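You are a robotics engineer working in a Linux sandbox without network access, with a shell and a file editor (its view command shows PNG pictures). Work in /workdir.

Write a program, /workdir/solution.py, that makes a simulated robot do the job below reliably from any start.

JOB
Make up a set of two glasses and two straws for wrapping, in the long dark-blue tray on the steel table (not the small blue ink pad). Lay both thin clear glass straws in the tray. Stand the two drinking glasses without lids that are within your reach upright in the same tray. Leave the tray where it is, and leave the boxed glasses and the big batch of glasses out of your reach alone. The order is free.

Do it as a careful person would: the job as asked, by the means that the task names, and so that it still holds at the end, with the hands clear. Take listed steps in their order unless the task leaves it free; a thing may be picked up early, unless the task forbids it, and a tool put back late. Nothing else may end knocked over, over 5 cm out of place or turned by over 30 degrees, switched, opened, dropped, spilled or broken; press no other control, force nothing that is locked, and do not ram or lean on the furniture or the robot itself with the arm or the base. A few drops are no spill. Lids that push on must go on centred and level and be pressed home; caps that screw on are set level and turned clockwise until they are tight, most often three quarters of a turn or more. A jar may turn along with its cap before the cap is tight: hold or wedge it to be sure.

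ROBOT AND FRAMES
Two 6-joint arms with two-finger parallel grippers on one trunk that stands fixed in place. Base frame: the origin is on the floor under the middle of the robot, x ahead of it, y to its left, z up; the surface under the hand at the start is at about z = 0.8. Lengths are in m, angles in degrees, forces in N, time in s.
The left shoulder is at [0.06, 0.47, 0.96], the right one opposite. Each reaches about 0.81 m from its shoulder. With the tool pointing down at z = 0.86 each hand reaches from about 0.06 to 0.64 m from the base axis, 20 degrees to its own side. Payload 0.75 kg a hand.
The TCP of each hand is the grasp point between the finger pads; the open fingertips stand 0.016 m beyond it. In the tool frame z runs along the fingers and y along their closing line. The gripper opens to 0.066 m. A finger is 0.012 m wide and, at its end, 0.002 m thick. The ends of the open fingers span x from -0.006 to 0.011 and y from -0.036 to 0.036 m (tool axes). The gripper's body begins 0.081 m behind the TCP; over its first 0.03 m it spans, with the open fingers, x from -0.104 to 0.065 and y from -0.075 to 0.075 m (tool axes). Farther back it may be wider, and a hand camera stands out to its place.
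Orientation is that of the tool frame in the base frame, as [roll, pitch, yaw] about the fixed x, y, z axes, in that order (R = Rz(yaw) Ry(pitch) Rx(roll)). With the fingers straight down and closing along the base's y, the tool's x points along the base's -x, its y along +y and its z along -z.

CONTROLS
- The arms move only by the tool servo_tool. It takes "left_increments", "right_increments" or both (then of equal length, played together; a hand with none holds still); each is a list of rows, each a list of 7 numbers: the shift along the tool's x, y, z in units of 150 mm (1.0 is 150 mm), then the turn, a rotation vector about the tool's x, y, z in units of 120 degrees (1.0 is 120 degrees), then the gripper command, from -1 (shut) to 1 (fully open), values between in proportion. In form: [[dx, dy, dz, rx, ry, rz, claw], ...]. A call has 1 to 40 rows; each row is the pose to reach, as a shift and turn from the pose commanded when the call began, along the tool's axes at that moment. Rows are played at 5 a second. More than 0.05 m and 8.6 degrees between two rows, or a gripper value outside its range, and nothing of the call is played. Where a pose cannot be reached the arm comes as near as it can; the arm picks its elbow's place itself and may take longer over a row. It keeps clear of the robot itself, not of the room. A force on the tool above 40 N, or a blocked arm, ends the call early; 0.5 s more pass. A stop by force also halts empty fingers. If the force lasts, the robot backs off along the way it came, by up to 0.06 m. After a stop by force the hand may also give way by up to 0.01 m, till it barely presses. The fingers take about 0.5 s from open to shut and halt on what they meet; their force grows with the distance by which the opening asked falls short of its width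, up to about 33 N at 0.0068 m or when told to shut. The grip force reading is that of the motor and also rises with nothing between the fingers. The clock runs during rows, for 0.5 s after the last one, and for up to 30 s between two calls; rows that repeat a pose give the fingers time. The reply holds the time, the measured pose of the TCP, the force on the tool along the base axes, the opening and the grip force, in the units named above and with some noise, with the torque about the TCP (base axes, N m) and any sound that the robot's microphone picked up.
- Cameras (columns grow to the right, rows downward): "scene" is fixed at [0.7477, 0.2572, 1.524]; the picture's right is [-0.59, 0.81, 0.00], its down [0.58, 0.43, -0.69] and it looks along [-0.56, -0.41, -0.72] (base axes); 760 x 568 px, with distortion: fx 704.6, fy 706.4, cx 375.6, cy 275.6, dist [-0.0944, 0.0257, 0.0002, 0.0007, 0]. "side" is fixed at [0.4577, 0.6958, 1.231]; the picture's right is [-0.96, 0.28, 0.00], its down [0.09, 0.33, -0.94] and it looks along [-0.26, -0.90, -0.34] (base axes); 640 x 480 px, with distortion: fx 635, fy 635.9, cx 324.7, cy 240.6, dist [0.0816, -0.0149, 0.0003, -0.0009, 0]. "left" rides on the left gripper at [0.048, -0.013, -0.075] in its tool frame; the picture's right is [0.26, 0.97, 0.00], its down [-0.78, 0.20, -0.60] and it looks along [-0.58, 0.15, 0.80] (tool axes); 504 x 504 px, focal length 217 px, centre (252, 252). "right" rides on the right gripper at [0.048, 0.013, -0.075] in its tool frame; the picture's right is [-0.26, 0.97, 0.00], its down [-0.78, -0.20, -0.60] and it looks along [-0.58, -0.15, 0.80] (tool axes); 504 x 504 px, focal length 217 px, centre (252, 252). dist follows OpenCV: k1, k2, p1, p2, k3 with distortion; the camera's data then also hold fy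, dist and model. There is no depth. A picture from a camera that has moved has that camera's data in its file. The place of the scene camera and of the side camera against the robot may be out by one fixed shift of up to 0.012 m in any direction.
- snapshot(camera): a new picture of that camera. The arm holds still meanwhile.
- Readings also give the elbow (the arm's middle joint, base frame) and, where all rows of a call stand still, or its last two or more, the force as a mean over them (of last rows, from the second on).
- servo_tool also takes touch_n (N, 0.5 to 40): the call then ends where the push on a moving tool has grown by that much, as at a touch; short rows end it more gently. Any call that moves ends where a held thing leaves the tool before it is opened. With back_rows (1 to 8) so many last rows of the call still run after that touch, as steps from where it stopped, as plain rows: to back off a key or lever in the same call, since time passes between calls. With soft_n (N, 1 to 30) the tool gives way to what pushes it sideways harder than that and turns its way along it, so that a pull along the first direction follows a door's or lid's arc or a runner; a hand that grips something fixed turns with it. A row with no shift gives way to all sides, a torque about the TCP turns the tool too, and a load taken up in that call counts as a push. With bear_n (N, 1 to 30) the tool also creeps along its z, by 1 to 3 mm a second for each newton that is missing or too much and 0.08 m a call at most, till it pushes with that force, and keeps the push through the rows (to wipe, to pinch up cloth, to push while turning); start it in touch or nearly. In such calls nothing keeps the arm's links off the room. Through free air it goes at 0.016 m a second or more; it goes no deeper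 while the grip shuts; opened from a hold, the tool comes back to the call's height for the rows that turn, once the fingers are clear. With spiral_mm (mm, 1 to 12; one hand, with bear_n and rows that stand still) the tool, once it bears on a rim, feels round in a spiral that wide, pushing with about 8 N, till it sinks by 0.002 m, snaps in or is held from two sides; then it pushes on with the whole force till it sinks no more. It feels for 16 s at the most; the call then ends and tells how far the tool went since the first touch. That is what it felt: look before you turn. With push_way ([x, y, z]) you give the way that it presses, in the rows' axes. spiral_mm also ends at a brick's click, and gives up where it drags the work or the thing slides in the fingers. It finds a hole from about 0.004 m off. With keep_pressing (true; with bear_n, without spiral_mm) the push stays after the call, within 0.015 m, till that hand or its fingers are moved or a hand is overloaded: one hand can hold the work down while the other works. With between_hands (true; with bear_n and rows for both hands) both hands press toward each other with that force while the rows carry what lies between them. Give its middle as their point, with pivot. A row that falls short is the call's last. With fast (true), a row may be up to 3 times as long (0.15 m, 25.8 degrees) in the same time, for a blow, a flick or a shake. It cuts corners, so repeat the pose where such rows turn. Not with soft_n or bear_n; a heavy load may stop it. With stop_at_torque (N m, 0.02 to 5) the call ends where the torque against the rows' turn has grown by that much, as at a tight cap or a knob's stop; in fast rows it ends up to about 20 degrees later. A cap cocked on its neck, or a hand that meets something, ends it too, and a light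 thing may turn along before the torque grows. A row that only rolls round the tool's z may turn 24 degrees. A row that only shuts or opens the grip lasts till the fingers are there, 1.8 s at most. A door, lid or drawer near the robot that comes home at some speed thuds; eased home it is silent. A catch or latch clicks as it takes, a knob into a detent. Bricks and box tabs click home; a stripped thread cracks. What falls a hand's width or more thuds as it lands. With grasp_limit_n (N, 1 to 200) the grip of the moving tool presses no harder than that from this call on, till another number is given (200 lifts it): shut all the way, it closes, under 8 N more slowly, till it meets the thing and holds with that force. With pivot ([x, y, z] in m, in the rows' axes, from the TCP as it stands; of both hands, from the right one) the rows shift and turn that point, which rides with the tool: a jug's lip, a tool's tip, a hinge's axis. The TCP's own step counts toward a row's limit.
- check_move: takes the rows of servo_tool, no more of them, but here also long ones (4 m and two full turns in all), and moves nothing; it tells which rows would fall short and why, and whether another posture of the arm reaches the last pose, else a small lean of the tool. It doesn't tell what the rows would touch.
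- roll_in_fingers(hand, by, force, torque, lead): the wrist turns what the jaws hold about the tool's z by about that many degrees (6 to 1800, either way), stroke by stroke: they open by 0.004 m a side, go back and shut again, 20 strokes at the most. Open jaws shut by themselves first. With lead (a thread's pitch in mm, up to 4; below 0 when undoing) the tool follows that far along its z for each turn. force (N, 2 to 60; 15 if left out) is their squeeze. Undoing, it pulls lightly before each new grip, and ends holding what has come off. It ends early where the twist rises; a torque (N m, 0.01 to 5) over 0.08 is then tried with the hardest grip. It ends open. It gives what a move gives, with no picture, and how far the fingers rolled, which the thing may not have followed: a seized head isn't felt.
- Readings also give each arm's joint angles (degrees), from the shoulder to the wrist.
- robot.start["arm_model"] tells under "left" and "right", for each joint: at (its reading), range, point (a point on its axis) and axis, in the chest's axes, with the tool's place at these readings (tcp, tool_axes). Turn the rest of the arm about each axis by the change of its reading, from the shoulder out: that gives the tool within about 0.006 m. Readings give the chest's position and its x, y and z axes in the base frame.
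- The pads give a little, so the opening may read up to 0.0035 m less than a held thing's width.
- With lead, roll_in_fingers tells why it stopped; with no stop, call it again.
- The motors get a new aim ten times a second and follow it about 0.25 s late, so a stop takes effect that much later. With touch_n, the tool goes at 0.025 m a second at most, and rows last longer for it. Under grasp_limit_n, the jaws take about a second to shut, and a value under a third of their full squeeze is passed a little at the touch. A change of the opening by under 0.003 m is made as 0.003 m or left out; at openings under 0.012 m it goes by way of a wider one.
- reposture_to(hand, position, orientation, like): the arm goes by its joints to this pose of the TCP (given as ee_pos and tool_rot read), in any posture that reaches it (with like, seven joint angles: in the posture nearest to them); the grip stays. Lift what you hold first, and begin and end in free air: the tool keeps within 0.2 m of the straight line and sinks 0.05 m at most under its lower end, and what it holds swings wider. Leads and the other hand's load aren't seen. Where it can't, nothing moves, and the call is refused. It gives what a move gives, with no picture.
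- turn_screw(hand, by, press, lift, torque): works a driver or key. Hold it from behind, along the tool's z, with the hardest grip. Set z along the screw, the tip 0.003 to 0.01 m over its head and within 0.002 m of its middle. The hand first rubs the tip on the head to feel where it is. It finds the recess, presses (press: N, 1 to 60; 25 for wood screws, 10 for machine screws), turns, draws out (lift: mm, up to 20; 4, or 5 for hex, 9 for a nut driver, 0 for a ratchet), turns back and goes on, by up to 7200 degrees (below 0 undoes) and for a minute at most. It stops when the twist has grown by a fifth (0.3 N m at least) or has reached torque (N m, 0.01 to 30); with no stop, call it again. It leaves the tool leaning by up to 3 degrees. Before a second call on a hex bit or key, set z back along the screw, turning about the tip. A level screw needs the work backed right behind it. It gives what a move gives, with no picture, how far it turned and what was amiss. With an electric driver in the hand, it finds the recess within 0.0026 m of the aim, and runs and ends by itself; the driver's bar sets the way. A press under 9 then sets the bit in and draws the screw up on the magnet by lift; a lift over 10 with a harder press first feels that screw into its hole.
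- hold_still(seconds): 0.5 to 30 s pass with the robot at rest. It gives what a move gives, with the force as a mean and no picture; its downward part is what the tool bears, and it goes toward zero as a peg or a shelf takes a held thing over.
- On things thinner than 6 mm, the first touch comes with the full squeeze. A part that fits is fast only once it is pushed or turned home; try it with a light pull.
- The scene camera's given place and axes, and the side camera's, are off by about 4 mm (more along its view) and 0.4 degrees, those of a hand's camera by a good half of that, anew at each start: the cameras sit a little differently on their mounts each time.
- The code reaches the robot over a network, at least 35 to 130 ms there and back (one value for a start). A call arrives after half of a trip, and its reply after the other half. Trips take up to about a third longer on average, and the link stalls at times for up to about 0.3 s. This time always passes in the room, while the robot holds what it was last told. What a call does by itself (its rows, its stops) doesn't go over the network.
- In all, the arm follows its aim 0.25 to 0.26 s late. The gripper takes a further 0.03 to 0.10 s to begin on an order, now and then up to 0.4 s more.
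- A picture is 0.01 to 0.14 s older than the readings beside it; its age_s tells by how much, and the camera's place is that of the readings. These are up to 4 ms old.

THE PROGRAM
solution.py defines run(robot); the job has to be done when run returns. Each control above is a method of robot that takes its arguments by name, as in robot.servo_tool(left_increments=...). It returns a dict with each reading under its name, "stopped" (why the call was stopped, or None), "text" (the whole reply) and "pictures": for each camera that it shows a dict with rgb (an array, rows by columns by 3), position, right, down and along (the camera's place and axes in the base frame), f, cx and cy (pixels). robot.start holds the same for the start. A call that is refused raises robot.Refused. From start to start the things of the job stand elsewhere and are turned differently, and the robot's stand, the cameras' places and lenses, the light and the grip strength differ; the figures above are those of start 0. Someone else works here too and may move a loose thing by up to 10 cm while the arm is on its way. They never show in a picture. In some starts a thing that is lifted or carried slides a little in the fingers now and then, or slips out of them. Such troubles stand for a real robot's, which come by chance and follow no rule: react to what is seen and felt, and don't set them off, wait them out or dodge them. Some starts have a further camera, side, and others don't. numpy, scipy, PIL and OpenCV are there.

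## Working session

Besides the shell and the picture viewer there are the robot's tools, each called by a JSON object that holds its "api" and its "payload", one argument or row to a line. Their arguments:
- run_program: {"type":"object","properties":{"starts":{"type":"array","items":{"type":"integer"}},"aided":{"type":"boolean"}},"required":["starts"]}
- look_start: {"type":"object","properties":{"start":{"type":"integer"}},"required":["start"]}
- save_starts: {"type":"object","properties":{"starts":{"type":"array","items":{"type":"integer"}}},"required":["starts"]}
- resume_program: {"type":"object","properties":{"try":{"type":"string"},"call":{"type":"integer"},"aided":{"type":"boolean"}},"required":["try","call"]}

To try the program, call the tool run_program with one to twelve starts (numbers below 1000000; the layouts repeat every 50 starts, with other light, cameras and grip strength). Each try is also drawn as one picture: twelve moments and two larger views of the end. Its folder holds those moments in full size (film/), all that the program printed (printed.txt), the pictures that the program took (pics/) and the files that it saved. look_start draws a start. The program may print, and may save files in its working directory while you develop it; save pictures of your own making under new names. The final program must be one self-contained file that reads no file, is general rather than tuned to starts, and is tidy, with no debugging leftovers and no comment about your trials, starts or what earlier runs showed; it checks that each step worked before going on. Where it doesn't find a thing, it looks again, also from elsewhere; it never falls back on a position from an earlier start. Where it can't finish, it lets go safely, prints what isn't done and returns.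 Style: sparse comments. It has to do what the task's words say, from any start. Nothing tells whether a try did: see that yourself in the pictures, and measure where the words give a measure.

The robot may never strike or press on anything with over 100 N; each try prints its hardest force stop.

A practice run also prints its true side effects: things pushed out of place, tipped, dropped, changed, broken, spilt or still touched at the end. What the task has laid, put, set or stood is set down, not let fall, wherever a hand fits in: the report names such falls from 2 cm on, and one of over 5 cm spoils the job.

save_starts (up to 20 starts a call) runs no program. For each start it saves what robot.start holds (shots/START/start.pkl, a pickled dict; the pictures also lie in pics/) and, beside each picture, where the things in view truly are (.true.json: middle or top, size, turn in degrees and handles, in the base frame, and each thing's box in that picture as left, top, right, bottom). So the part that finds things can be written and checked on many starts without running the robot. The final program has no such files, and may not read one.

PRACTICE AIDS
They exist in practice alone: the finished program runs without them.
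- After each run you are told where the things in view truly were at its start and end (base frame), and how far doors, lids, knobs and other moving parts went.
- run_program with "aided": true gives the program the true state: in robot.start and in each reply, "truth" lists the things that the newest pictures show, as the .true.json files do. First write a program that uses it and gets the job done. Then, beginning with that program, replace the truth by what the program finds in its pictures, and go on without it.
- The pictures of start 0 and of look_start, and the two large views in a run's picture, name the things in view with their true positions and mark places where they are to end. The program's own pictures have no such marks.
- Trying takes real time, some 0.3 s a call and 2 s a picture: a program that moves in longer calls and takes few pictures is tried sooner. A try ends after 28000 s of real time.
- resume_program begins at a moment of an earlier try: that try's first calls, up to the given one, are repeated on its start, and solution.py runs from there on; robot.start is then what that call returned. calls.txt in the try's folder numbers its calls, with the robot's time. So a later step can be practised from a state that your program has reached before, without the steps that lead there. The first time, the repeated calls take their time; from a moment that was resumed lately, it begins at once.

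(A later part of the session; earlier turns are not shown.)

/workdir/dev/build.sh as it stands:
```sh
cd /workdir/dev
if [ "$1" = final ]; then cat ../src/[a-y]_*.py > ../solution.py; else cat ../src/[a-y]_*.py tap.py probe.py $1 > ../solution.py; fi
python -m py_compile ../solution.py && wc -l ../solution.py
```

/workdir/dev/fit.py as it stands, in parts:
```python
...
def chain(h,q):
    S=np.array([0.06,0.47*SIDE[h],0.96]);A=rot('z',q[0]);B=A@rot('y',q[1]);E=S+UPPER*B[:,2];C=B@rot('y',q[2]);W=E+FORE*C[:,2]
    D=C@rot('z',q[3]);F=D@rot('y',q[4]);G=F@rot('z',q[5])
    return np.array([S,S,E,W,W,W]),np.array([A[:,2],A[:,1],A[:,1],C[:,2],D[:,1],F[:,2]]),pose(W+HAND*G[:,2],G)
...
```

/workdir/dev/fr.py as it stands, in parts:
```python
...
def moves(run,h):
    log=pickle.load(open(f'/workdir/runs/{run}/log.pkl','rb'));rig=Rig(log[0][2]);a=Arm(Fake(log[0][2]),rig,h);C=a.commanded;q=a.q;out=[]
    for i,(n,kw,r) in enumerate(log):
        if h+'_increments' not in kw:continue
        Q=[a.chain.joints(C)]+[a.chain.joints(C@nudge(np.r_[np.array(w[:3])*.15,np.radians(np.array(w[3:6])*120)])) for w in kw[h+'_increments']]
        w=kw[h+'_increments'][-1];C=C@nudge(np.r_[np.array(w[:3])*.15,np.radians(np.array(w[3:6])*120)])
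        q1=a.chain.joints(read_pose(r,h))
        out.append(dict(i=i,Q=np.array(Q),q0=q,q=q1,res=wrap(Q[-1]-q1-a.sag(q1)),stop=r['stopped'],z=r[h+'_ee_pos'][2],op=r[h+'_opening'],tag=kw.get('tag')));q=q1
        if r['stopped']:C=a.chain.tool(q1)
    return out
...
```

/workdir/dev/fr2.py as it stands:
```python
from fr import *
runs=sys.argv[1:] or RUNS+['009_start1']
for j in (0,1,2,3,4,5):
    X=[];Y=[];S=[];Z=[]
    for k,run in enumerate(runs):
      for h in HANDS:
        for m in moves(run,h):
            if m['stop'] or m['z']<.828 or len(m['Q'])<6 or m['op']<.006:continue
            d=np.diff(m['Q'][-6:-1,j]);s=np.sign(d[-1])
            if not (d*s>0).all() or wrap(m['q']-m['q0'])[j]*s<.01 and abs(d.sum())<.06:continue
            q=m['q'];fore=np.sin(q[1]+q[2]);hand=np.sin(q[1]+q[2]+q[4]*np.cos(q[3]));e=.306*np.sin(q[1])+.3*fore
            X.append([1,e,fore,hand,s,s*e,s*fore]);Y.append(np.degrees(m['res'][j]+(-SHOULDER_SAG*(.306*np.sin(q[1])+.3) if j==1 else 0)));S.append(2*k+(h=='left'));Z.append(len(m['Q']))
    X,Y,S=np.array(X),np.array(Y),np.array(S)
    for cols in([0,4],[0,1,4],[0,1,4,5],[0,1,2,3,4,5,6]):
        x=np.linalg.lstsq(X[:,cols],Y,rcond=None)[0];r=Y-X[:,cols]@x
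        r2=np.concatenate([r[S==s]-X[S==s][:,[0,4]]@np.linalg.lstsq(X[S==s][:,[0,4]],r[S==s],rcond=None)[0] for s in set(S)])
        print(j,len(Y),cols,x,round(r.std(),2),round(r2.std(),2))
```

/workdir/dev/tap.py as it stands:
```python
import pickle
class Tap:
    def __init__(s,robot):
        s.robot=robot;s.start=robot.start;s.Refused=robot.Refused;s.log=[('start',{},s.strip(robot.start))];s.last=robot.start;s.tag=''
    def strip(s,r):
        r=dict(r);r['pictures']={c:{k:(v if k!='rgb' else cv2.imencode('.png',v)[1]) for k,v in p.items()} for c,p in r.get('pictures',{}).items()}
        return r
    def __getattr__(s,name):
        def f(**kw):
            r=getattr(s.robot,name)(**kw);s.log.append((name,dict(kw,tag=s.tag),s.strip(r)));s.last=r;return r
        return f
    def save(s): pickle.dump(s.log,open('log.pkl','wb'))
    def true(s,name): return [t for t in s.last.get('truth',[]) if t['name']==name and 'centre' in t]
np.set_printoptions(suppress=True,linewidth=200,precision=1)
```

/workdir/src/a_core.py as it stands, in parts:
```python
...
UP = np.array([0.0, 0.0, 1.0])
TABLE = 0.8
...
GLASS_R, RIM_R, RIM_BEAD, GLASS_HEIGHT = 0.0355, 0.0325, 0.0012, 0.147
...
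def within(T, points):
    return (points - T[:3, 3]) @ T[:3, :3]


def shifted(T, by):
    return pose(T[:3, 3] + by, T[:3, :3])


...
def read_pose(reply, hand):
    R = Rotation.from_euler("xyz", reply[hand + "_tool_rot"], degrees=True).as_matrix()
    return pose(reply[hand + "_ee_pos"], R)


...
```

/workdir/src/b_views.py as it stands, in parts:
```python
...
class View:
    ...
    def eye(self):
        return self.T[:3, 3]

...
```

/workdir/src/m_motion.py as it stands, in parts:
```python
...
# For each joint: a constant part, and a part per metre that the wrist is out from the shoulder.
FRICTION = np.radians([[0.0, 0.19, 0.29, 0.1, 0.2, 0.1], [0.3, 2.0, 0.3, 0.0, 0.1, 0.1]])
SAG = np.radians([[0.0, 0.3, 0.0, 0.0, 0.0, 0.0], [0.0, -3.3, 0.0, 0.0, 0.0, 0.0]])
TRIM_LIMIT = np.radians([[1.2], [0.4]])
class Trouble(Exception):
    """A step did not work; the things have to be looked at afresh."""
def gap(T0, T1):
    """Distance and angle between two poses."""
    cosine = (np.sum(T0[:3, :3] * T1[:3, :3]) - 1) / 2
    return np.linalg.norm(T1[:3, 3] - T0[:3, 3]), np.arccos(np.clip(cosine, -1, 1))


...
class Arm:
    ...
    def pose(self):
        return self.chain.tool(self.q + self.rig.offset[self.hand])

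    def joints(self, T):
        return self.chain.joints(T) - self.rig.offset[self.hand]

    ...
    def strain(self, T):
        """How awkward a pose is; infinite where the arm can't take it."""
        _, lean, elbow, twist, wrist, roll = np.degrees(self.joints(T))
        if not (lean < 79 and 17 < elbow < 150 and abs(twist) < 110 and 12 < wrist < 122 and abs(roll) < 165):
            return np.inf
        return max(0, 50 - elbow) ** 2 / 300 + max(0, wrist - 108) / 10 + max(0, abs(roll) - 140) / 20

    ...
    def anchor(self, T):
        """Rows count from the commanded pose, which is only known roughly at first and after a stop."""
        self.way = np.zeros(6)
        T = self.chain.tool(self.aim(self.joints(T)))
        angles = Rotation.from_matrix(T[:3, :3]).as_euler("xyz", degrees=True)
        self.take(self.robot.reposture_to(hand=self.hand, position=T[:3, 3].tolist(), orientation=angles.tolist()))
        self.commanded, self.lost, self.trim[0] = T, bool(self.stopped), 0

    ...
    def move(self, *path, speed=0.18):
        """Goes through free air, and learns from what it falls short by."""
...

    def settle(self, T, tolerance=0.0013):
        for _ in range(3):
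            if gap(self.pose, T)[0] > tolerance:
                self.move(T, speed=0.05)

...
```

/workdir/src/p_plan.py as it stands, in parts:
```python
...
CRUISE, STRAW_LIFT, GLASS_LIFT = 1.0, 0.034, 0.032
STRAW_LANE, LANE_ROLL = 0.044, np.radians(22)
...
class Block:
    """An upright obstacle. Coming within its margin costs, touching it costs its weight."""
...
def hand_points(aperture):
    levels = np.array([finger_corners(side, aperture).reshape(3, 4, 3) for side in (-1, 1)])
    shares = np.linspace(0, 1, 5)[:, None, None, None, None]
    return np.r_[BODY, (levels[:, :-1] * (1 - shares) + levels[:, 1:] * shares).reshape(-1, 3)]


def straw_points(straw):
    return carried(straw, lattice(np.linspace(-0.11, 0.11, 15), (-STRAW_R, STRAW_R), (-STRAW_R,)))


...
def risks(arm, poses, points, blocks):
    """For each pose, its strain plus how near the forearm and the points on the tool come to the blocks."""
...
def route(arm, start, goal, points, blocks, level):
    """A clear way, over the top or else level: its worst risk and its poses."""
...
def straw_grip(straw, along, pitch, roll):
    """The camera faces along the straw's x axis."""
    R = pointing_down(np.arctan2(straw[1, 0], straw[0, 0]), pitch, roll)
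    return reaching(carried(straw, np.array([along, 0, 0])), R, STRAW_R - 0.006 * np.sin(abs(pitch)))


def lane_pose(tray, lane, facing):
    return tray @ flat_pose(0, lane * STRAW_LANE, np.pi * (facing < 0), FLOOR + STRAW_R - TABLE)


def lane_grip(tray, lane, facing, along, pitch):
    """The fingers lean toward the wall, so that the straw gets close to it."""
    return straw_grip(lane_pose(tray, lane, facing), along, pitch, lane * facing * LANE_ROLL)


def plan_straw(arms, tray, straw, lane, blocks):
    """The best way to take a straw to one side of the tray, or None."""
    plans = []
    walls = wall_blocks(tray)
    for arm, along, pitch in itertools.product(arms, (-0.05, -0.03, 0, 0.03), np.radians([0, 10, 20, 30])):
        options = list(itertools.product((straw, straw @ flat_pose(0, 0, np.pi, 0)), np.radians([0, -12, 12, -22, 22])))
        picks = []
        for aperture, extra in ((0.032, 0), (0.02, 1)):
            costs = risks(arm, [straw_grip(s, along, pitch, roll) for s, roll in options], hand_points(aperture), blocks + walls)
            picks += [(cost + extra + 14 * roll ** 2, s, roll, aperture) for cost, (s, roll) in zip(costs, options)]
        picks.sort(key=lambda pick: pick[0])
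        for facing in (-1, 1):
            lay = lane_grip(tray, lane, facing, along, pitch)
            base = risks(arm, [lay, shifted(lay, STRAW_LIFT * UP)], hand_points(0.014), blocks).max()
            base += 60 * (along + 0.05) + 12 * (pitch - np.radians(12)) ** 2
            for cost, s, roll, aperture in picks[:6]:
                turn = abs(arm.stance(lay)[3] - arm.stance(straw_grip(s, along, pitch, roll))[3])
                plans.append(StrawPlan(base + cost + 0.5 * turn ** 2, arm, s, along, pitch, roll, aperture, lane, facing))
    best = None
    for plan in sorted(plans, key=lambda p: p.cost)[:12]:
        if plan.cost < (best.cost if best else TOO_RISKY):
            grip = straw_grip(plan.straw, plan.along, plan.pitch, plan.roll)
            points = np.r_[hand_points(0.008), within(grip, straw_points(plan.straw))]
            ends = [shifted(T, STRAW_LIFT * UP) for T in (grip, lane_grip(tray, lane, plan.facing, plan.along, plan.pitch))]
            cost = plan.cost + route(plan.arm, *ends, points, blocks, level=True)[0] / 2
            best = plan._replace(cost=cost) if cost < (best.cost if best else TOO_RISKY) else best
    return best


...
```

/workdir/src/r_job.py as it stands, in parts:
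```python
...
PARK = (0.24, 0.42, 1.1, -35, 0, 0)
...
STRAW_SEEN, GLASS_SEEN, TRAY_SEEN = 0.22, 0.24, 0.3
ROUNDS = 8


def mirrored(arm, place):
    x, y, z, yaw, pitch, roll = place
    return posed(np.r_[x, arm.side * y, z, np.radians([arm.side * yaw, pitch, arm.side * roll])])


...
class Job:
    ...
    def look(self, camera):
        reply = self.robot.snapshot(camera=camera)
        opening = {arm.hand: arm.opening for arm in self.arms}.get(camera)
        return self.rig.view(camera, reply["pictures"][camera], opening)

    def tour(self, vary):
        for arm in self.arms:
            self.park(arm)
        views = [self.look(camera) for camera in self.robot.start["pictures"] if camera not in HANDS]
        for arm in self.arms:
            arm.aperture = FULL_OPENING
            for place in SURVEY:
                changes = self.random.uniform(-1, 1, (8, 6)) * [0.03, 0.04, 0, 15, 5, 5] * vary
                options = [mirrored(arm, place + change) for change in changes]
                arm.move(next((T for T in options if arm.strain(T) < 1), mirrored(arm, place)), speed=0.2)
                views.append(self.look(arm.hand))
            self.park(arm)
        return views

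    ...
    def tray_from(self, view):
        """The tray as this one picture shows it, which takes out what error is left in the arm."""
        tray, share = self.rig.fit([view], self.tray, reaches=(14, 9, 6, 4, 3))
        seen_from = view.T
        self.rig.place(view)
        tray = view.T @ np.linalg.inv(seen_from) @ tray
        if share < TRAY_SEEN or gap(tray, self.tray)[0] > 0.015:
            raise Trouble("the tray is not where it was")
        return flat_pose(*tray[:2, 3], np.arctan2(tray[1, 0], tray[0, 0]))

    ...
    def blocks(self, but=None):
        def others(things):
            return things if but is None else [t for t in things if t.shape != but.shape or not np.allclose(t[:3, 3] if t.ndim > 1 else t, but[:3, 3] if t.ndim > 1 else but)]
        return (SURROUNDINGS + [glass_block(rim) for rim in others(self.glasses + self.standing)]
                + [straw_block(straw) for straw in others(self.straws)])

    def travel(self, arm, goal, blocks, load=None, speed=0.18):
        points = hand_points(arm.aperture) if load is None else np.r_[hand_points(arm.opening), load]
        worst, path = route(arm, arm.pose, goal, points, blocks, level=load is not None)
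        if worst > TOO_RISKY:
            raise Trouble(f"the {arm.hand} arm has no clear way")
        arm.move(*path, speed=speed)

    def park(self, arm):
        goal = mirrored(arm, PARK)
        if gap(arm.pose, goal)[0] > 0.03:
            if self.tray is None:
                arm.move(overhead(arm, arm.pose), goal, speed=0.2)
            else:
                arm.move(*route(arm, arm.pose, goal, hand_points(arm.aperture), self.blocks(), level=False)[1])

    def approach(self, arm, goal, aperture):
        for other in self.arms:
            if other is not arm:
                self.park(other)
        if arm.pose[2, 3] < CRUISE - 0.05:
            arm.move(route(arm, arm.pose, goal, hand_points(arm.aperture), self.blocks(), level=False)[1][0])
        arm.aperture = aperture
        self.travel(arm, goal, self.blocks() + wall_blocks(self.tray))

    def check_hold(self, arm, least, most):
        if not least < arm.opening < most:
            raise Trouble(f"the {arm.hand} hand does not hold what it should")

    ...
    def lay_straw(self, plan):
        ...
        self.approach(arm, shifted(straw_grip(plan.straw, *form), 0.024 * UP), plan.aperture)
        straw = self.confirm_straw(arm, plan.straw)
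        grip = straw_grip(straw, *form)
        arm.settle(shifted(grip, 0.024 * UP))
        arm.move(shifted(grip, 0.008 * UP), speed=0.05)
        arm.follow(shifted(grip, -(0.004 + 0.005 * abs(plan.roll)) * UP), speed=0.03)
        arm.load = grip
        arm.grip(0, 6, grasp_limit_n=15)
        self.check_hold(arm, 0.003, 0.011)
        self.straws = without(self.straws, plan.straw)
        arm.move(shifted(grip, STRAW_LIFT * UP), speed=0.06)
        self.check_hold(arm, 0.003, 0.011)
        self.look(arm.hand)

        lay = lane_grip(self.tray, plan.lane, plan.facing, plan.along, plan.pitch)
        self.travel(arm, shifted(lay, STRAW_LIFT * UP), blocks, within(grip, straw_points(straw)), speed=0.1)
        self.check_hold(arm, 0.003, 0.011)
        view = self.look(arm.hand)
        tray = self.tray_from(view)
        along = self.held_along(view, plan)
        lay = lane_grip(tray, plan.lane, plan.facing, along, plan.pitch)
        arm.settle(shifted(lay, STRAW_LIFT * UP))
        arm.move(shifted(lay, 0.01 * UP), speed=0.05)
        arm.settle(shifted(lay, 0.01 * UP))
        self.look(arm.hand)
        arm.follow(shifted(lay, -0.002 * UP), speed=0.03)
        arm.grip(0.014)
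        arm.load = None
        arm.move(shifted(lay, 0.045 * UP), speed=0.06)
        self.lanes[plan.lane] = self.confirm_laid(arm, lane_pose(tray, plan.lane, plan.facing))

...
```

{"api": "run_program", "payload": {
  "starts": [22,1]
}}

```text
start 22: the program ran to its end; ended at 249 s after 174 calls; force stops 0; side effects: none; picture: runs/010_start22/film.png
truly, at the start (base frame, m): glass straw middle [0.275, -0.021, 0.804], turned -91.0 degrees; straw tray top [0.42, 0.03, 0.803], turned -90.0 degrees; glass straw middle [0.331, 0.005, 0.804], turned -93.0 degrees; drinking glass middle [0.255, 0.229, 0.874], turned -171.0 degrees; drinking glass middle [0.327, -0.184, 0.874], turned -166.0 degrees; straw tray middle [0.42, 0.03, 0.811], turned -90.0 degrees; ink pad middle [0.39, 0.33, 0.808], turned -90.0 degrees; kitchen scale tare button middle [0.514, 0.305, 0.819], slid to -0.0 (shut 0.0, open 0.002); sponge middle [0.33, -0.28, 0.816]; spray bottle trigger middle [0.487, -0.335, 1.025], turned to -0.0 degrees (shut 0.0, open 20.0); spray bottle middle [0.5, -0.3, 0.935], turned 70.0 degrees; rubber stamp middle [0.4, 0.46, 0.837], turned -85.0 degrees; kitchen scale middle [0.6, 0.36, 0.809], turned -90.0 degrees
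truly, at the end (base frame, m): glass straw middle [0.275, -0.021, 0.804], turned -91.0 degrees; straw tray top [0.42, 0.03, 0.803], turned -90.0 degrees; glass straw middle [0.331, 0.005, 0.804], turned -93.0 degrees; drinking glass middle [0.255, 0.229, 0.874], turned -171.0 degrees; drinking glass middle [0.327, -0.184, 0.874], turned -166.0 degrees; spray bottle trigger middle [0.487, -0.335, 1.025], turned to -0.0 degrees (shut 0.0, open 20.0); rubber stamp middle [0.4, 0.46, 0.837], turned -85.0 degrees; sponge middle [0.33, -0.28, 0.816]; ink pad middle [0.39, 0.33, 0.808], turned -90.0 degrees; spray bottle middle [0.5, -0.3, 0.935], turned 70.0 degrees; packing slip middle [0.31, 0.6, 0.8], its own corners [[0.277, 0.655, 0.8], [0.27, 0.55, 0.8], [0.343, 0.545, 0.8], [0.351, 0.65, 0.8]], 100% lying open; kitchen scale tare button middle [0.514, 0.305, 0.819], slid to -0.0 (shut 0.0, open 0.002); black plastic lid middle [0.598, 0.512, 0.882], turned 54.0 degrees
truly, parts that move: kitchen scale tare button slides from 0 (shut) to 2 (open) mm: -0 at the start, -0 to -0 on the way, -0 at the end; spray bottle trigger turns from 0 (shut) to 20 (open) degrees: -0 at the start, -0 to -0 on the way, -0 at the end; long sample box flap turns from 0 (shut) to 190 (open) degrees: 150.1 at the start, 150.1 to 150.1 on the way, 150.1 at the end; short sample box flap turns from 0 (shut) to 190 (open) degrees: 112 at the start, 112 to 112 on the way, 112 at the end
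00.6, 60.7]
right_elbow: [0.135, -0.3351, 1.224]
chest position: [0.0001, 0.0, 0.9601]
chest axes: [[1.0, 0.0, 0.0], [0.0, 1.0, 0.0], [0.0, 0.0, 1.0]] 3.7 [-0.13, -0.7, -0.49, -0.01, 0.19, 0.16]
4, -19.4]
right_elbow: [-0.0429, -0.499, 1.2472]
chest position: [0.0001, 0.0, 0.9601]
chest axes: [[1.0, 0.0, 0.0], [0.0, 1.0, 0.0], [0.0, 0.0, 1.0]] 7.6 [-0.05, -0.72, -0.31, -0.09, 0.1, -0.21]
left xy [1.1 1.1 0.7 1.  1.  0.8 0.6] z [1.8 1.3 1.3 1.8 1.3 1.  1. ] max [4.2 3.  3.3 6.  3.1 2.3 2.2]
right xy [1.4 1.1 0.9 1.  0.7 0.8 1.3] z [2.4 1.1 0.9 1.3 1.1 0.8 1.4] max [7.  3.  2.  3.3 3.  1.8 5.1]

start 1: the program ran to its end; ended at 239 s after 174 calls; force stops 0; side effects: none; picture: runs/010_start1/film.png
truly, at the start (base frame, m): glass straw middle [0.3, 0.03, 0.804], turned -90.0 degrees; straw tray top [0.47, 0.03, 0.803], turned -90.0 degrees; glass straw middle [0.338, 0.061, 0.804], turned 87.0 degrees; drinking glass middle [0.414, 0.205, 0.874], turned -91.0 degrees; drinking glass middle [0.301, -0.144, 0.874], turned 7.0 degrees; sponge middle [0.38, -0.28, 0.816]; straw tray middle [0.47, 0.03, 0.811], turned -90.0 degrees; spray bottle trigger middle [0.537, -0.335, 1.025], turned to -0.0 degrees (shut 0.0, open 20.0); ink pad middle [0.44, 0.33, 0.808], turned -90.0 degrees; spray bottle middle [0.55, -0.3, 0.935], turned 70.0 degrees; kitchen scale tare button middle [0.564, 0.305, 0.819], slid to -0.0 (shut 0.0, open 0.002); rubber stamp middle [0.45, 0.46, 0.837], turned -85.0 degrees
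truly, at the end (base frame, m): glass straw middle [0.3, 0.03, 0.804], turned -90.0 degrees; straw tray top [0.47, 0.03, 0.803], turned -90.0 degrees; glass straw middle [0.338, 0.061, 0.804], turned 87.0 degrees; drinking glass middle [0.414, 0.205, 0.874], turned -91.0 degrees; drinking glass middle [0.301, -0.144, 0.874], turned 7.0 degrees; spray bottle trigger middle [0.537, -0.335, 1.025], turned to -0.0 degrees (shut 0.0, open 20.0); sponge middle [0.38, -0.28, 0.816]; rubber stamp middle [0.45, 0.46, 0.837], turned -85.0 degrees; ink pad middle [0.44, 0.33, 0.808], turned -90.0 degrees; packing slip middle [0.36, 0.6, 0.8], its own corners [[0.327, 0.655, 0.8], [0.32, 0.55, 0.8], [0.393, 0.545, 0.8], [0.401, 0.65, 0.8]], 100% lying open; spray bottle middle [0.55, -0.3, 0.935], turned 70.0 degrees; kitchen scale tare button middle [0.564, 0.305, 0.819], slid to -0.0 (shut 0.0, open 0.002)
truly, parts that move: spray bottle trigger turns from 0 (shut) to 20 (open) degrees: -0 at the start, -0 to -0 on the way, -0 at the end; kitchen scale tare button slides from 0 (shut) to 2 (open) mm: -0 at the start, -0 to -0 on the way, -0 at the end; long sample box flap turns from 0 (shut) to 190 (open) degrees: 150.1 at the start, 150.1 to 150.1 on the way, 150.1 at the end
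00.2, 60.5]
right_elbow: [0.1361, -0.3351, 1.224]
chest position: [-0.0, -0.0, 0.9601]
chest axes: [[1.0, 0.0, 0.0], [0.0, 1.0, 0.0], [0.0, 0.0, 1.0]] 3.2 [0.41, -0.5, -0.41, -0.32, 0.14, 0.4]
3, -19.5]
right_elbow: [-0.0431, -0.4991, 1.2463]
chest position: [-0.0, -0.0, 0.9601]
chest axes: [[1.0, 0.0, 0.0], [0.0, 1.0, 0.0], [0.0, 0.0, 1.0]] 7.0 [-0.5, -0.6, -0.36, 0.14, 0.14, -0.22]
left xy [1.5 1.1 1.  0.9 1.1 0.9 0.9] z [1.9 1.1 0.8 0.7 1.1 0.9 0.8] max [5.8 3.5 2.7 2.2 2.7 2.4 2.2]
right xy [1.5 0.9 1.  0.8 1.  0.9 0.9] z [1.6 1.3 0.9 1.5 1.2 1.  1.4] max [4.2 3.5 1.9 3.6 2.8 2.4 3.1]
```

```bash
cd /workdir/dev; python - <<'E'
s=open('fr.py').read()
s=s.replace("        if h+'_increments' not in kw:continue\n","""        if n=='reposture_to' and kw['hand']==h:C=pose(kw['position'],Rotation.from_euler('xyz',kw['orientation'],degrees=True).as_matrix());q=a.chain.joints(read_pose(r,h))
        if h+'_increments' not in kw:continue\n""").replace("-q1-a.sag(q1))","-q1)")
open('fr.py','w').write(s)
s=open('fr2.py').read().replace("+(-SHOULDER_SAG*(.306*np.sin(q[1])+.3) if j==1 else 0)","").replace("[0,4],[0,1,4],[0,1,4,5],[0,1,2,3,4,5,6]","[0,4],[0,1,4,5],[0,1,3,4,5]")
open('fr2.py','w').write(s)
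E
python fr2.py 010_start1 010_start22; python fr.py 010_start22 right | sed -n 2,30p | cut -c1-130
```

```text
0 52 [0, 4] [-0.01  0.16] 0.17 0.17
0 52 [0, 1, 4, 5] [-0.07  0.14  0.41 -0.65] 0.16 0.15
0 52 [0, 1, 3, 4, 5] [-0.07  0.08  0.06  0.41 -0.65] 0.16 0.15
1 80 [0, 4] [-1.05  0.85] 0.4 0.38
1 80 [0, 1, 4, 5] [ 0.14 -3.25  0.27  1.76] 0.15 0.15
1 80 [0, 1, 3, 4, 5] [ 0.15 -3.2  -0.12  0.28  1.72] 0.15 0.15
2 97 [0, 4] [-0.4   0.43] 0.28 0.27
2 97 [0, 1, 4, 5] [-0.25 -0.36  0.32  0.26] 0.28 0.27
2 97 [0, 1, 3, 4, 5] [-0.22 -0.31 -0.21  0.3   0.3 ] 0.28 0.27
3 47 [0, 4] [0.01 0.18] 0.15 0.14
3 47 [0, 1, 4, 5] [ 0.22 -0.49  0.36 -0.44] 0.15 0.14
3 47 [0, 1, 3, 4, 5] [ 0.25 -0.46 -0.15  0.38 -0.48] 0.14 0.14
4 97 [0, 4] [-0.01  0.31] 0.24 0.22
4 97 [0, 1, 4, 5] [ 0.18 -0.48  0.17  0.34] 0.23 0.22
4 97 [0, 1, 3, 4, 5] [ 0.17 -0.52  0.16  0.2   0.3 ] 0.23 0.22
5 81 [0, 4] [-0.01  0.18] 0.21 0.19
5 81 [0, 1, 4, 5] [ 0.05 -0.18  0.39 -0.54] 0.2 0.19
5 81 [0, 1, 3, 4, 5] [ 0.05 -0.22  0.07  0.39 -0.55] 0.2 0.19
90 22 z 1.0297 moved [ 46.6   38.21 -21.03  -9.25 -39.43] res [-0.04 -0.32 -0.94  0.04 -0.36 -0.19] q [18. 80.]
91 2 z 1.0347 moved [ 0.49 -0.36 -0.32 -0.42  0.2 ] res [ 0.1  -2.11 -1.09  0.23  0.27 -0.15] q [17. 79.]
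92 2 z 1.037 moved [ 0.04 -0.12 -0.24  0.33  0.09] res [ 0.12 -2.   -1.07  0.05  0.09  0.07] q [17. 79.]
93 2 z 1.0392 moved [ 0.02  0.12 -0.45 -0.02 -0.13] res [ 0.12 -0.32 -0.69  0.04 -0.32  0.03] q [17. 79.]
94 6 z 1.0116 moved [-0.01  0.79  4.12 -0.34 -4.22] res [ 0.14 -0.25  0.31 -0.08 -0.62  0.03] q [18. 83.]
95 2 z 1.0106 moved [ 0.06 -0.01  0.23 -0.17 -0.25] res [ 0.1  -1.55  0.15 -0.05 -0.57 -0.01] q [18. 83.]
96 2 z 1.0158 moved [ 0.02  0.01 -0.75 -0.12 -0.26] res [ 0.   -2.14 -0.14  0.05 -0.34 -0.17] q [18. 82.]
97 8 z 1.0211 moved [-8.48 -1.54 -1.44 -4.3  24.34] res [-0.26 -0.16 -0.85 -0.05  0.26  0.12] q [17. 81.]
98 2 z 1.0265 moved [-0.37 -0.81  0.02 -0.01  0.54] res [-0.19 -1.76 -0.9  -0.05  0.25 -0.21] q [16. 81.]
99 2 z 1.0262 moved [-0.09  0.15 -0.13 -0.01  0.1 ] res [-0.05  0.04 -0.81 -0.05  0.13 -0.12] q [16. 81.]
100 2 z 1.0249 moved [-0.01  0.17  0.05 -0.06 -0.4 ] res [ 0.2  -0.03 -0.28  0.   -0.05 -0.06] q [16. 81.]
101 6 z 0.9969 moved [ 0.    1.03  4.03  0.06 -4.43] res [ 0.27 -0.32  0.04 -0.25 -0.16  0.25] q [17. 85.]
102 2 z 0.9994 moved [ 0.12 -0.07 -0.36 -0.2   0.52] res [ 0.24 -2.13 -0.65 -0.2   0.05  0.19] q [17. 84.]
103 2 z 0.9995 moved [-0.02 -0.21  0.25  0.04 -0.49] res [ 0.26 -2.08  0.11 -0.26 -0.09  0.22] q [17. 85.]
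104 11 z 1.0282 moved [ 18.34  -0.49  -2.34  -5.14 -12.75] res [ 0.22 -0.19 -0.9  -0.22 -0.3  -0.27] q [16. 82.]
105 2 z 1.0275 moved [ 0.29  0.63 -0.66 -0.08 -0.03] res [ 0.22  0.08 -1.42 -0.19  0.39 -0.01] q [17. 82.]
106 2 z 1.0285 moved [ 0.03  0.31 -0.55  0.04 -0.02] res [ 0.16 -0.03 -1.25 -0.17  0.55 -0.02] q [17. 81.]
107 2 z 1.0285 moved [ 0.05  0.3  -0.43 -0.27  0.67] res [-0.01 -0.32 -0.84  0.08  0.04 -0.03] q [18. 81.]
108 6 z 1.0048 moved [-0.12  0.67  3.68 -0.47 -4.29] res [-0.12 -0.32  0.46 -0.33 -0.69  0.32] q [18. 84.]
109 2 z 1.003 moved [-0.03 -0.01  0.41 -0.07 -0.64] res [ 0.01 -1.83  0.32 -0.34 -0.34  0.36] q [18. 85.]
110 2 z 1.0024 moved [ 0.02 -0.16  0.31 -0.1   0.04] res [ 0.16 -2.02  0.03 -0.27  0.28  0.24] q [18. 85.]
111 9 z 1.0411 moved [-13.3   20.21 -40.27   9.13  31.97] res [-0.22 -0.31 -0.93 -0.01  0.36 -0.13] q [38. 45.]
112 2 z 1.0432 moved [-0.21  0.83 -1.77  0.01  0.88] res [-0.35 -0.08 -1.29  0.17  0.63 -0.22] q [39. 43.]
113 2 z 1.0429 moved [-0.19  0.55 -0.9   0.14  0.89] res [-0.26 -0.46 -0.62  0.19 -0.05 -0.31] q [40. 42.]
114 2 z 1.0427 moved [-0.01 -0.    0.03  0.25 -0.28] res [-0.08 -2.87  0.75  0.01 -0.71 -0.05] q [40. 42.]
115 6 z 1.0177 moved [-0.01 -1.04  6.53 -0.12 -5.44] res [ 0.11 -2.62  0.36 -0.26 -0.55  0.18] q [39. 49.]
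116 2 z 1.0187 moved [ 0.32 -0.07 -0.01 -0.37 -0.27] res [-0.05 -0.18 -0.92  0.09  0.05 -0.17] q [39. 49.]
117 2 z 1.0187 moved [-0.33  0.14 -0.28  0.41  0.14] res [-0.28 -0.19 -0.76  0.06  0.28 -0.  ] q [39. 48.]
118 10 z 1.0357 moved [-17.48  -1.38  -1.67   8.12   3.05] res [-0.12 -0.16 -1.16  0.04  0.6  -0.08] q [37. 47.]
```

```bash
cd /workdir/src; python - <<'E'
s=open('m_motion.py').read()
s=s.replace("[[0.0, 0.19, 0.29, 0.1, 0.2, 0.1], [0.3, 2.0, 0.3, 0.0, 0.1, 0.1]]","[[0.14, 0.25, 0.32, 0.16, 0.2, 0.16], [0.0, 1.8, 0.26, 0.0, 0.2, 0.0]]")
s=s.replace("[[0.0, 0.3, 0.0, 0.0, 0.0, 0.0], [0.0, -3.3, 0.0, 0.0, 0.0, 0.0]]","[[0.0, 0.14, -0.25, 0.0, 0.0, 0.0], [0.0, -3.25, -0.36, 0.0, 0.0, 0.0]]")
s=s.replace("tolerance=0.0013","tolerance=0.0015")
open('m_motion.py','w').write(s)
s=open('p_plan.py').read()
s=s.replace('''def lane_grip(tray, lane, facing, along, pitch):
    """The fingers lean toward the wall, so that the straw gets close to it."""
    return straw_grip(lane_pose(tray, lane, facing), along, pitch, lane * facing * LANE_ROLL)
''','''def lane_grip(tray, lane, facing, along, pitch):
    """The fingers lean toward the wall, so that the straw gets close to it."""
    return straw_grip(lane_pose(tray, lane, facing), along, pitch, lane * facing * LANE_ROLL)


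def showing_grip(tray, lane, facing, along, pitch):
    """The straw is held up over the tray's dark floor, where it shows best."""
    return shifted(lane_grip(tray, 0.3 * lane, facing, along, pitch), STRAW_LIFT * UP)
''')
s=s.replace('''base = risks(arm, [lay, shifted(lay, STRAW_LIFT * UP)], hand_points(0.014), blocks).max()''','''poses = [lay, shifted(lay, STRAW_LIFT * UP), showing_grip(tray, lane, facing, along, pitch)]
            base = risks(arm, poses, hand_points(0.014), blocks).max()''')
s=s.replace('''            ends = [shifted(T, STRAW_LIFT * UP) for T in (grip, lane_grip(tray, lane, plan.facing, plan.along, plan.pitch))]
''','''            ends = shifted(grip, STRAW_LIFT * UP), showing_grip(tray, lane, plan.facing, plan.along, plan.pitch)
''')
open('p_plan.py','w').write(s)
s=open('r_job.py').read()
s=s.replace('''                arm.move(next((T for T in options if arm.strain(T) < 1), mirrored(arm, place)), speed=0.2)
''','''                self.travel(arm, next((T for T in options if arm.strain(T) < 1), mirrored(arm, place)), [ALL_THINGS])
''')
a=s.index('    def park(');b=s.index('    def approach(')
s=s[:a]+'''    def park(self, arm):
        goal = mirrored(arm, PARK)
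        if gap(arm.pose, goal)[0] > 0.03:
            arm.move(*route(arm, arm.pose, goal, hand_points(arm.aperture), self.blocks(), level=False)[1])
        if arm.lost:
            arm.anchor(goal)

'''+s[b:]
s=s.replace('''        lay = lane_grip(self.tray, plan.lane, plan.facing, plan.along, plan.pitch)
        self.travel(arm, shifted(lay, STRAW_LIFT * UP), blocks, within(grip, straw_points(straw)), speed=0.1)
''','''        showing = showing_grip(self.tray, plan.lane, plan.facing, plan.along, plan.pitch)
        self.travel(arm, showing, blocks, within(grip, straw_points(straw)), speed=0.1)
''')
s=s.replace('''        arm.settle(shifted(lay, STRAW_LIFT * UP))
        arm.move(shifted(lay, 0.01 * UP), speed=0.05)
        arm.settle(shifted(lay, 0.01 * UP))
        self.look(arm.hand)
''','''        arm.move(shifted(lay, 0.028 * UP), speed=0.06)
        arm.settle(shifted(lay, 0.028 * UP), 0.003)
        arm.move(shifted(lay, 0.009 * UP), speed=0.04)
        arm.settle(shifted(lay, 0.009 * UP))
''')
s=s.replace('''        self.check_hold(arm, 0.003, 0.011)
        self.look(arm.hand)
''','''        self.check_hold(arm, 0.003, 0.011)
''')
s=s.replace('''        arm.move(shifted(lay, 0.045 * UP), speed=0.06)
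''','''        arm.move(shifted(lay, 0.03 * UP), shifted(showing, 0.02 * UP), speed=0.06)
''')
s=s.replace('''        if share < TRAY_SEEN or gap(tray, self.tray)[0] > 0.015:
            raise Trouble("the tray is not where it was")
''','''        if share < TRAY_SEEN or gap(tray, self.tray)[0] > 0.015:
            return self.tray
''')
s=s.replace('''ROUNDS = 8
''','''ALL_THINGS = Block(np.eye(4), (2, 2), 0, TABLE + GLASS_HEIGHT, 0.03, 30)
ROUNDS = 8
''')
open('r_job.py','w').write(s)
E
cd ../dev; cat > extra.py <<'E'
def _more(name):
    f=getattr(Job,name)
    def g(s,*a):
        o=f(s,*a);TAP.tag='x'+name;TAP.snapshot(camera='scene');TAP.snapshot(camera='side');return o
    setattr(Job,name,g)
_more('held_along');_more('confirm_laid')
ROUNDS=2
E
sh build.sh extra.py
```

```text
1334 ../solution.py
```

{"api": "run_program", "payload": {
  "starts": [22,1,6,20],
  "aided": true
}}

```text
start 22: the program ran to its end; ended at 279 s after 161 calls; force stops 0; side effects: none; picture: runs/011_start22/film.png
truly, at the start (base frame, m): glass straw middle [0.275, -0.021, 0.804], turned -91.0 degrees; straw tray top [0.42, 0.03, 0.803], turned -90.0 degrees; glass straw middle [0.331, 0.005, 0.804], turned -93.0 degrees; drinking glass middle [0.255, 0.229, 0.874], turned -171.0 degrees; drinking glass middle [0.327, -0.184, 0.874], turned -166.0 degrees; straw tray middle [0.42, 0.03, 0.811], turned -90.0 degrees; ink pad middle [0.39, 0.33, 0.808], turned -90.0 degrees; kitchen scale tare button middle [0.514, 0.305, 0.819], slid to -0.0 (shut 0.0, open 0.002); sponge middle [0.33, -0.28, 0.816]; spray bottle trigger middle [0.487, -0.335, 1.025], turned to -0.0 degrees (shut 0.0, open 20.0); spray bottle middle [0.5, -0.3, 0.935], turned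 70.0 degrees; rubber stamp middle [0.4, 0.46, 0.837], turned -85.0 degrees; kitchen scale middle [0.6, 0.36, 0.809], turned -90.0 degrees
truly, at the end (base frame, m): glass straw middle [0.463, 0.028, 0.808], turned -90.0 degrees; glass straw middle [0.373, 0.037, 0.808], turned -90.0 degrees; drinking glass middle [0.419, 0.069, 0.878], turned -176.0 degrees; drinking glass middle [0.417, -0.024, 0.878], turned -126.0 degrees; spray bottle trigger middle [0.487, -0.335, 1.025], turned to -0.0 degrees (shut 0.0, open 20.0); rubber stamp middle [0.4, 0.46, 0.837], turned -85.0 degrees; sponge middle [0.33, -0.28, 0.816]; ink pad middle [0.39, 0.33, 0.808], turned -90.0 degrees; packing slip middle [0.31, 0.6, 0.8], its own corners [[0.277, 0.655, 0.8], [0.27, 0.55, 0.8], [0.343, 0.545, 0.8], [0.351, 0.65, 0.8]], 100% lying open; spray bottle middle [0.5, -0.3, 0.935], turned 70.0 degrees; kitchen scale tare button middle [0.514, 0.305, 0.819], slid to -0.0 (shut 0.0, open 0.002); black plastic lid middle [0.598, 0.512, 0.882], turned 54.0 degrees; black plastic lid middle [0.599, 0.512, 0.849], turned -133.0 degrees
truly, parts that move: kitchen scale tare button slides from 0 (shut) to 2 (open) mm: -0 at the start, -0 to -0 on the way, -0 at the end; spray bottle trigger turns from 0 (shut) to 20 (open) degrees: -0 at the start, -0 to -0 on the way, -0 at the end; long sample box flap turns from 0 (shut) to 190 (open) degrees: 150.1 at the start, 150.1 to 150.1 on the way, 150.1 at the end
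Looking afresh: the tray was not found.
Not done: 0 straws and 0 glasses are not in the tray.

start 1: the program ran to its end; ended at 279 s after 166 calls; force stops 0; side effects: none; picture: runs/011_start1/film.png
truly, at the start (base frame, m): glass straw middle [0.3, 0.03, 0.804], turned -90.0 degrees; straw tray top [0.47, 0.03, 0.803], turned -90.0 degrees; glass straw middle [0.338, 0.061, 0.804], turned 87.0 degrees; drinking glass middle [0.414, 0.205, 0.874], turned -91.0 degrees; drinking glass middle [0.301, -0.144, 0.874], turned 7.0 degrees; sponge middle [0.38, -0.28, 0.816]; straw tray middle [0.47, 0.03, 0.811], turned -90.0 degrees; spray bottle trigger middle [0.537, -0.335, 1.025], turned to -0.0 degrees (shut 0.0, open 20.0); ink pad middle [0.44, 0.33, 0.808], turned -90.0 degrees; spray bottle middle [0.55, -0.3, 0.935], turned 70.0 degrees; kitchen scale tare button middle [0.564, 0.305, 0.819], slid to -0.0 (shut 0.0, open 0.002); rubber stamp middle [0.45, 0.46, 0.837], turned -85.0 degrees
truly, at the end (base frame, m): glass straw middle [0.43, 0.039, 0.808], turned -87.0 degrees; glass straw middle [0.514, 0.026, 0.808], turned 91.0 degrees; drinking glass middle [0.472, 0.067, 0.878], turned -131.0 degrees; drinking glass middle [0.471, -0.022, 0.878], turned 16.0 degrees; spray bottle trigger middle [0.537, -0.335, 1.025], turned to -0.0 degrees (shut 0.0, open 20.0); sponge middle [0.38, -0.28, 0.816]; rubber stamp middle [0.45, 0.46, 0.837], turned -85.0 degrees; ink pad middle [0.44, 0.33, 0.808], turned -90.0 degrees; packing slip middle [0.36, 0.6, 0.8], its own corners [[0.327, 0.655, 0.8], [0.32, 0.55, 0.8], [0.393, 0.545, 0.8], [0.401, 0.65, 0.8]], 100% lying open; spray bottle middle [0.55, -0.3, 0.935],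 turned 70.0 degrees; kitchen scale tare button middle [0.564, 0.305, 0.819], slid to -0.0 (shut 0.0, open 0.002)
truly, parts that move: spray bottle trigger turns from 0 (shut) to 20 (open) degrees: -0 at the start, -0 to -0 on the way, -0 at the end; kitchen scale tare button slides from 0 (shut) to 2 (open) mm: -0 at the start, -0 to -0 on the way, -0 at the end; long sample box flap turns from 0 (shut) to 190 (open) degrees: 150.1 at the start, 150.1 to 150.1 on the way, 150.1 at the end
Looking afresh: the tray was not found.
Not done: 0 straws and 0 glasses are not in the tray.

start 6: the program ran to its end; ended at 291 s after 157 calls; force stops 0; side effects: none; picture: runs/011_start6/film.png
truly, at the start (base frame, m): glass straw middle [0.239, 0.163, 0.804], turned -79.0 degrees; straw tray top [0.49, 0.127, 0.803], turned -80.0 degrees; glass straw middle [0.316, 0.102, 0.804], turned -105.0 degrees; drinking glass middle [0.35, 0.256, 0.874], turned -78.0 degrees; drinking glass middle [0.294, -0.062, 0.874], turned -8.0 degrees; ink pad middle [0.39, 0.38, 0.808], turned -90.0 degrees; sponge middle [0.33, -0.23, 0.816]; spray bottle trigger middle [0.487, -0.285, 1.025], turned to -0.0 degrees (shut 0.0, open 20.0); kitchen scale tare button middle [0.514, 0.355, 0.819], slid to -0.0 (shut 0.0, open 0.002); straw tray middle [0.49, 0.127, 0.811], turned -80.0 degrees; spray bottle middle [0.5, -0.25, 0.935], turned 70.0 degrees; rubber stamp middle [0.4, 0.51, 0.837], turned -85.0 degrees; kitchen scale middle [0.6, 0.41, 0.809], turned -90.0 degrees; long sample box flap middle [0.712, -0.125, 0.998], turned to 150.1 degrees (shut 0.0, open 190.0)
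truly, at the end (base frame, m): glass straw middle [0.45, 0.107, 0.808], turned -79.0 degrees; glass straw middle [0.537, 0.134, 0.808], turned -78.0 degrees; drinking glass middle [0.48, 0.179, 0.878], turned -81.0 degrees; drinking glass middle [0.505, 0.083, 0.878], turned 11.0 degrees; spray bottle trigger middle [0.487, -0.285, 1.025], turned to -0.0 degrees (shut 0.0, open 20.0); ink pad middle [0.39, 0.38, 0.808], turned -90.0 degrees; rubber stamp middle [0.4, 0.51, 0.837], turned -85.0 degrees; sponge middle [0.33, -0.23, 0.816]; spray bottle middle [0.5, -0.25, 0.935], turned 70.0 degrees; packing slip middle [0.31, 0.65, 0.8], its own corners [[0.277, 0.705, 0.8], [0.27, 0.6, 0.8], [0.343, 0.595, 0.8], [0.351, 0.7, 0.8]], 100% lying open; kitchen scale tare button middle [0.514, 0.355, 0.819], slid to -0.0 (shut 0.0, open 0.002); black plastic lid middle [0.599, 0.562, 0.882], turned 54.0 degrees
truly, parts that move: spray bottle trigger turns from 0 (shut) to 20 (open) degrees: -0 at the start, -0 to -0 on the way, -0 at the end; kitchen scale tare button slides from 0 (shut) to 2 (open) mm: -0 at the start, -0 to -0 on the way, -0 at the end; long sample box flap turns from 0 (shut) to 190 (open) degrees: 150.1 at the start, 150.1 to 150.1 on the way, 150.1 at the end; short sample box flap turns from 0 (shut) to 190 (open) degrees: 112 at the start, 112 to 112 on the way, 112 at the end
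Looking afresh: the tray was not found.
Not done: 0 straws and 0 glasses are not in the tray.

start 20: the program ran to its end; ended at 323 s after 171 calls; force stops 1, the hardest at 40 N; side effects: none; picture: runs/011_start20/film.png
truly, at the start (base frame, m): glass straw middle [0.286, 0.083, 0.804], turned -84.0 degrees; straw tray top [0.512, -0.032, 0.803], turned -108.0 degrees; glass straw middle [0.377, 0.079, 0.804], turned 78.0 degrees; drinking glass middle [0.356, 0.266, 0.874], turned 86.0 degrees; drinking glass middle [0.35, -0.118, 0.874], turned -160.0 degrees; sponge middle [0.38, -0.23, 0.816]; spray bottle trigger middle [0.537, -0.285, 1.025], turned to -0.0 degrees (shut 0.0, open 20.0); ink pad middle [0.44, 0.38, 0.808], turned -90.0 degrees; straw tray middle [0.512, -0.032, 0.811], turned -108.0 degrees; spray bottle middle [0.55, -0.25, 0.935], turned 70.0 degrees; kitchen scale tare button middle [0.564, 0.355, 0.819], slid to -0.0 (shut 0.0, open 0.002); rubber stamp middle [0.45, 0.51, 0.837], turned -85.0 degrees
truly, at the end (base frame, m): glass straw middle [0.556, -0.051, 0.808], turned -108.0 degrees; straw tray top [0.514, -0.032, 0.803], turned -107.0 degrees; glass straw middle [0.469, -0.032, 0.808], turned 73.0 degrees; drinking glass middle [0.53, 0.022, 0.878], turned 63.0 degrees; drinking glass middle [0.497, -0.085, 0.878], turned -151.0 degrees; straw tray middle [0.514, -0.032, 0.811], turned -107.0 degrees; spray bottle middle [0.55, -0.25, 0.935], turned 70.0 degrees; spray bottle trigger middle [0.537, -0.285, 1.025], turned to -0.0 degrees (shut 0.0, open 20.0); sponge middle [0.38, -0.23, 0.816]; long sample box flap middle [0.762, -0.125, 0.998], turned to 150.1 degrees (shut 0.0,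 open 190.0); reject tray middle [0.705, -0.095, 0.815], turned -90.0 degrees; ink pad middle [0.44, 0.38, 0.808], turned -90.0 degrees; rubber stamp middle [0.45, 0.51, 0.837], turned -85.0 degrees; bamboo lid middle [0.859, -0.025, 0.95], turned -90.0 degrees; packing slip middle [0.36, 0.65, 0.8], its own corners [[0.327, 0.705, 0.8], [0.32, 0.6, 0.8], [0.393, 0.595, 0.8], [0.401, 0.7, 0.8]], 100% lying open; boxed drinking glass middle [0.859, -0.025, 0.877], turned -90.0 degrees
truly, parts that move: spray bottle trigger turns from 0 (shut) to 20 (open) degrees: -0 at the start, -0 to -0 on the way, -0 at the end; kitchen scale tare button slides from 0 (shut) to 2 (open) mm: -0 at the start, -0 to -0 on the way, -0 at the end; long sample box flap turns from 0 (shut) to 190 (open) degrees: 150.1 at the start, 150.1 to 150.1 on the way, 150.1 at the end; short sample box flap turns from 0 (shut) to 190 (open) degrees: 112 at the start, 112 to 112 on the way, 112 at the end
Looking afresh: the right arm was stopped: stopped in row 8 (right hand): the held thing left the tool; the commanded pose is now the measured one.
Not done: 0 straws and 0 glasses are not in the tray.
```

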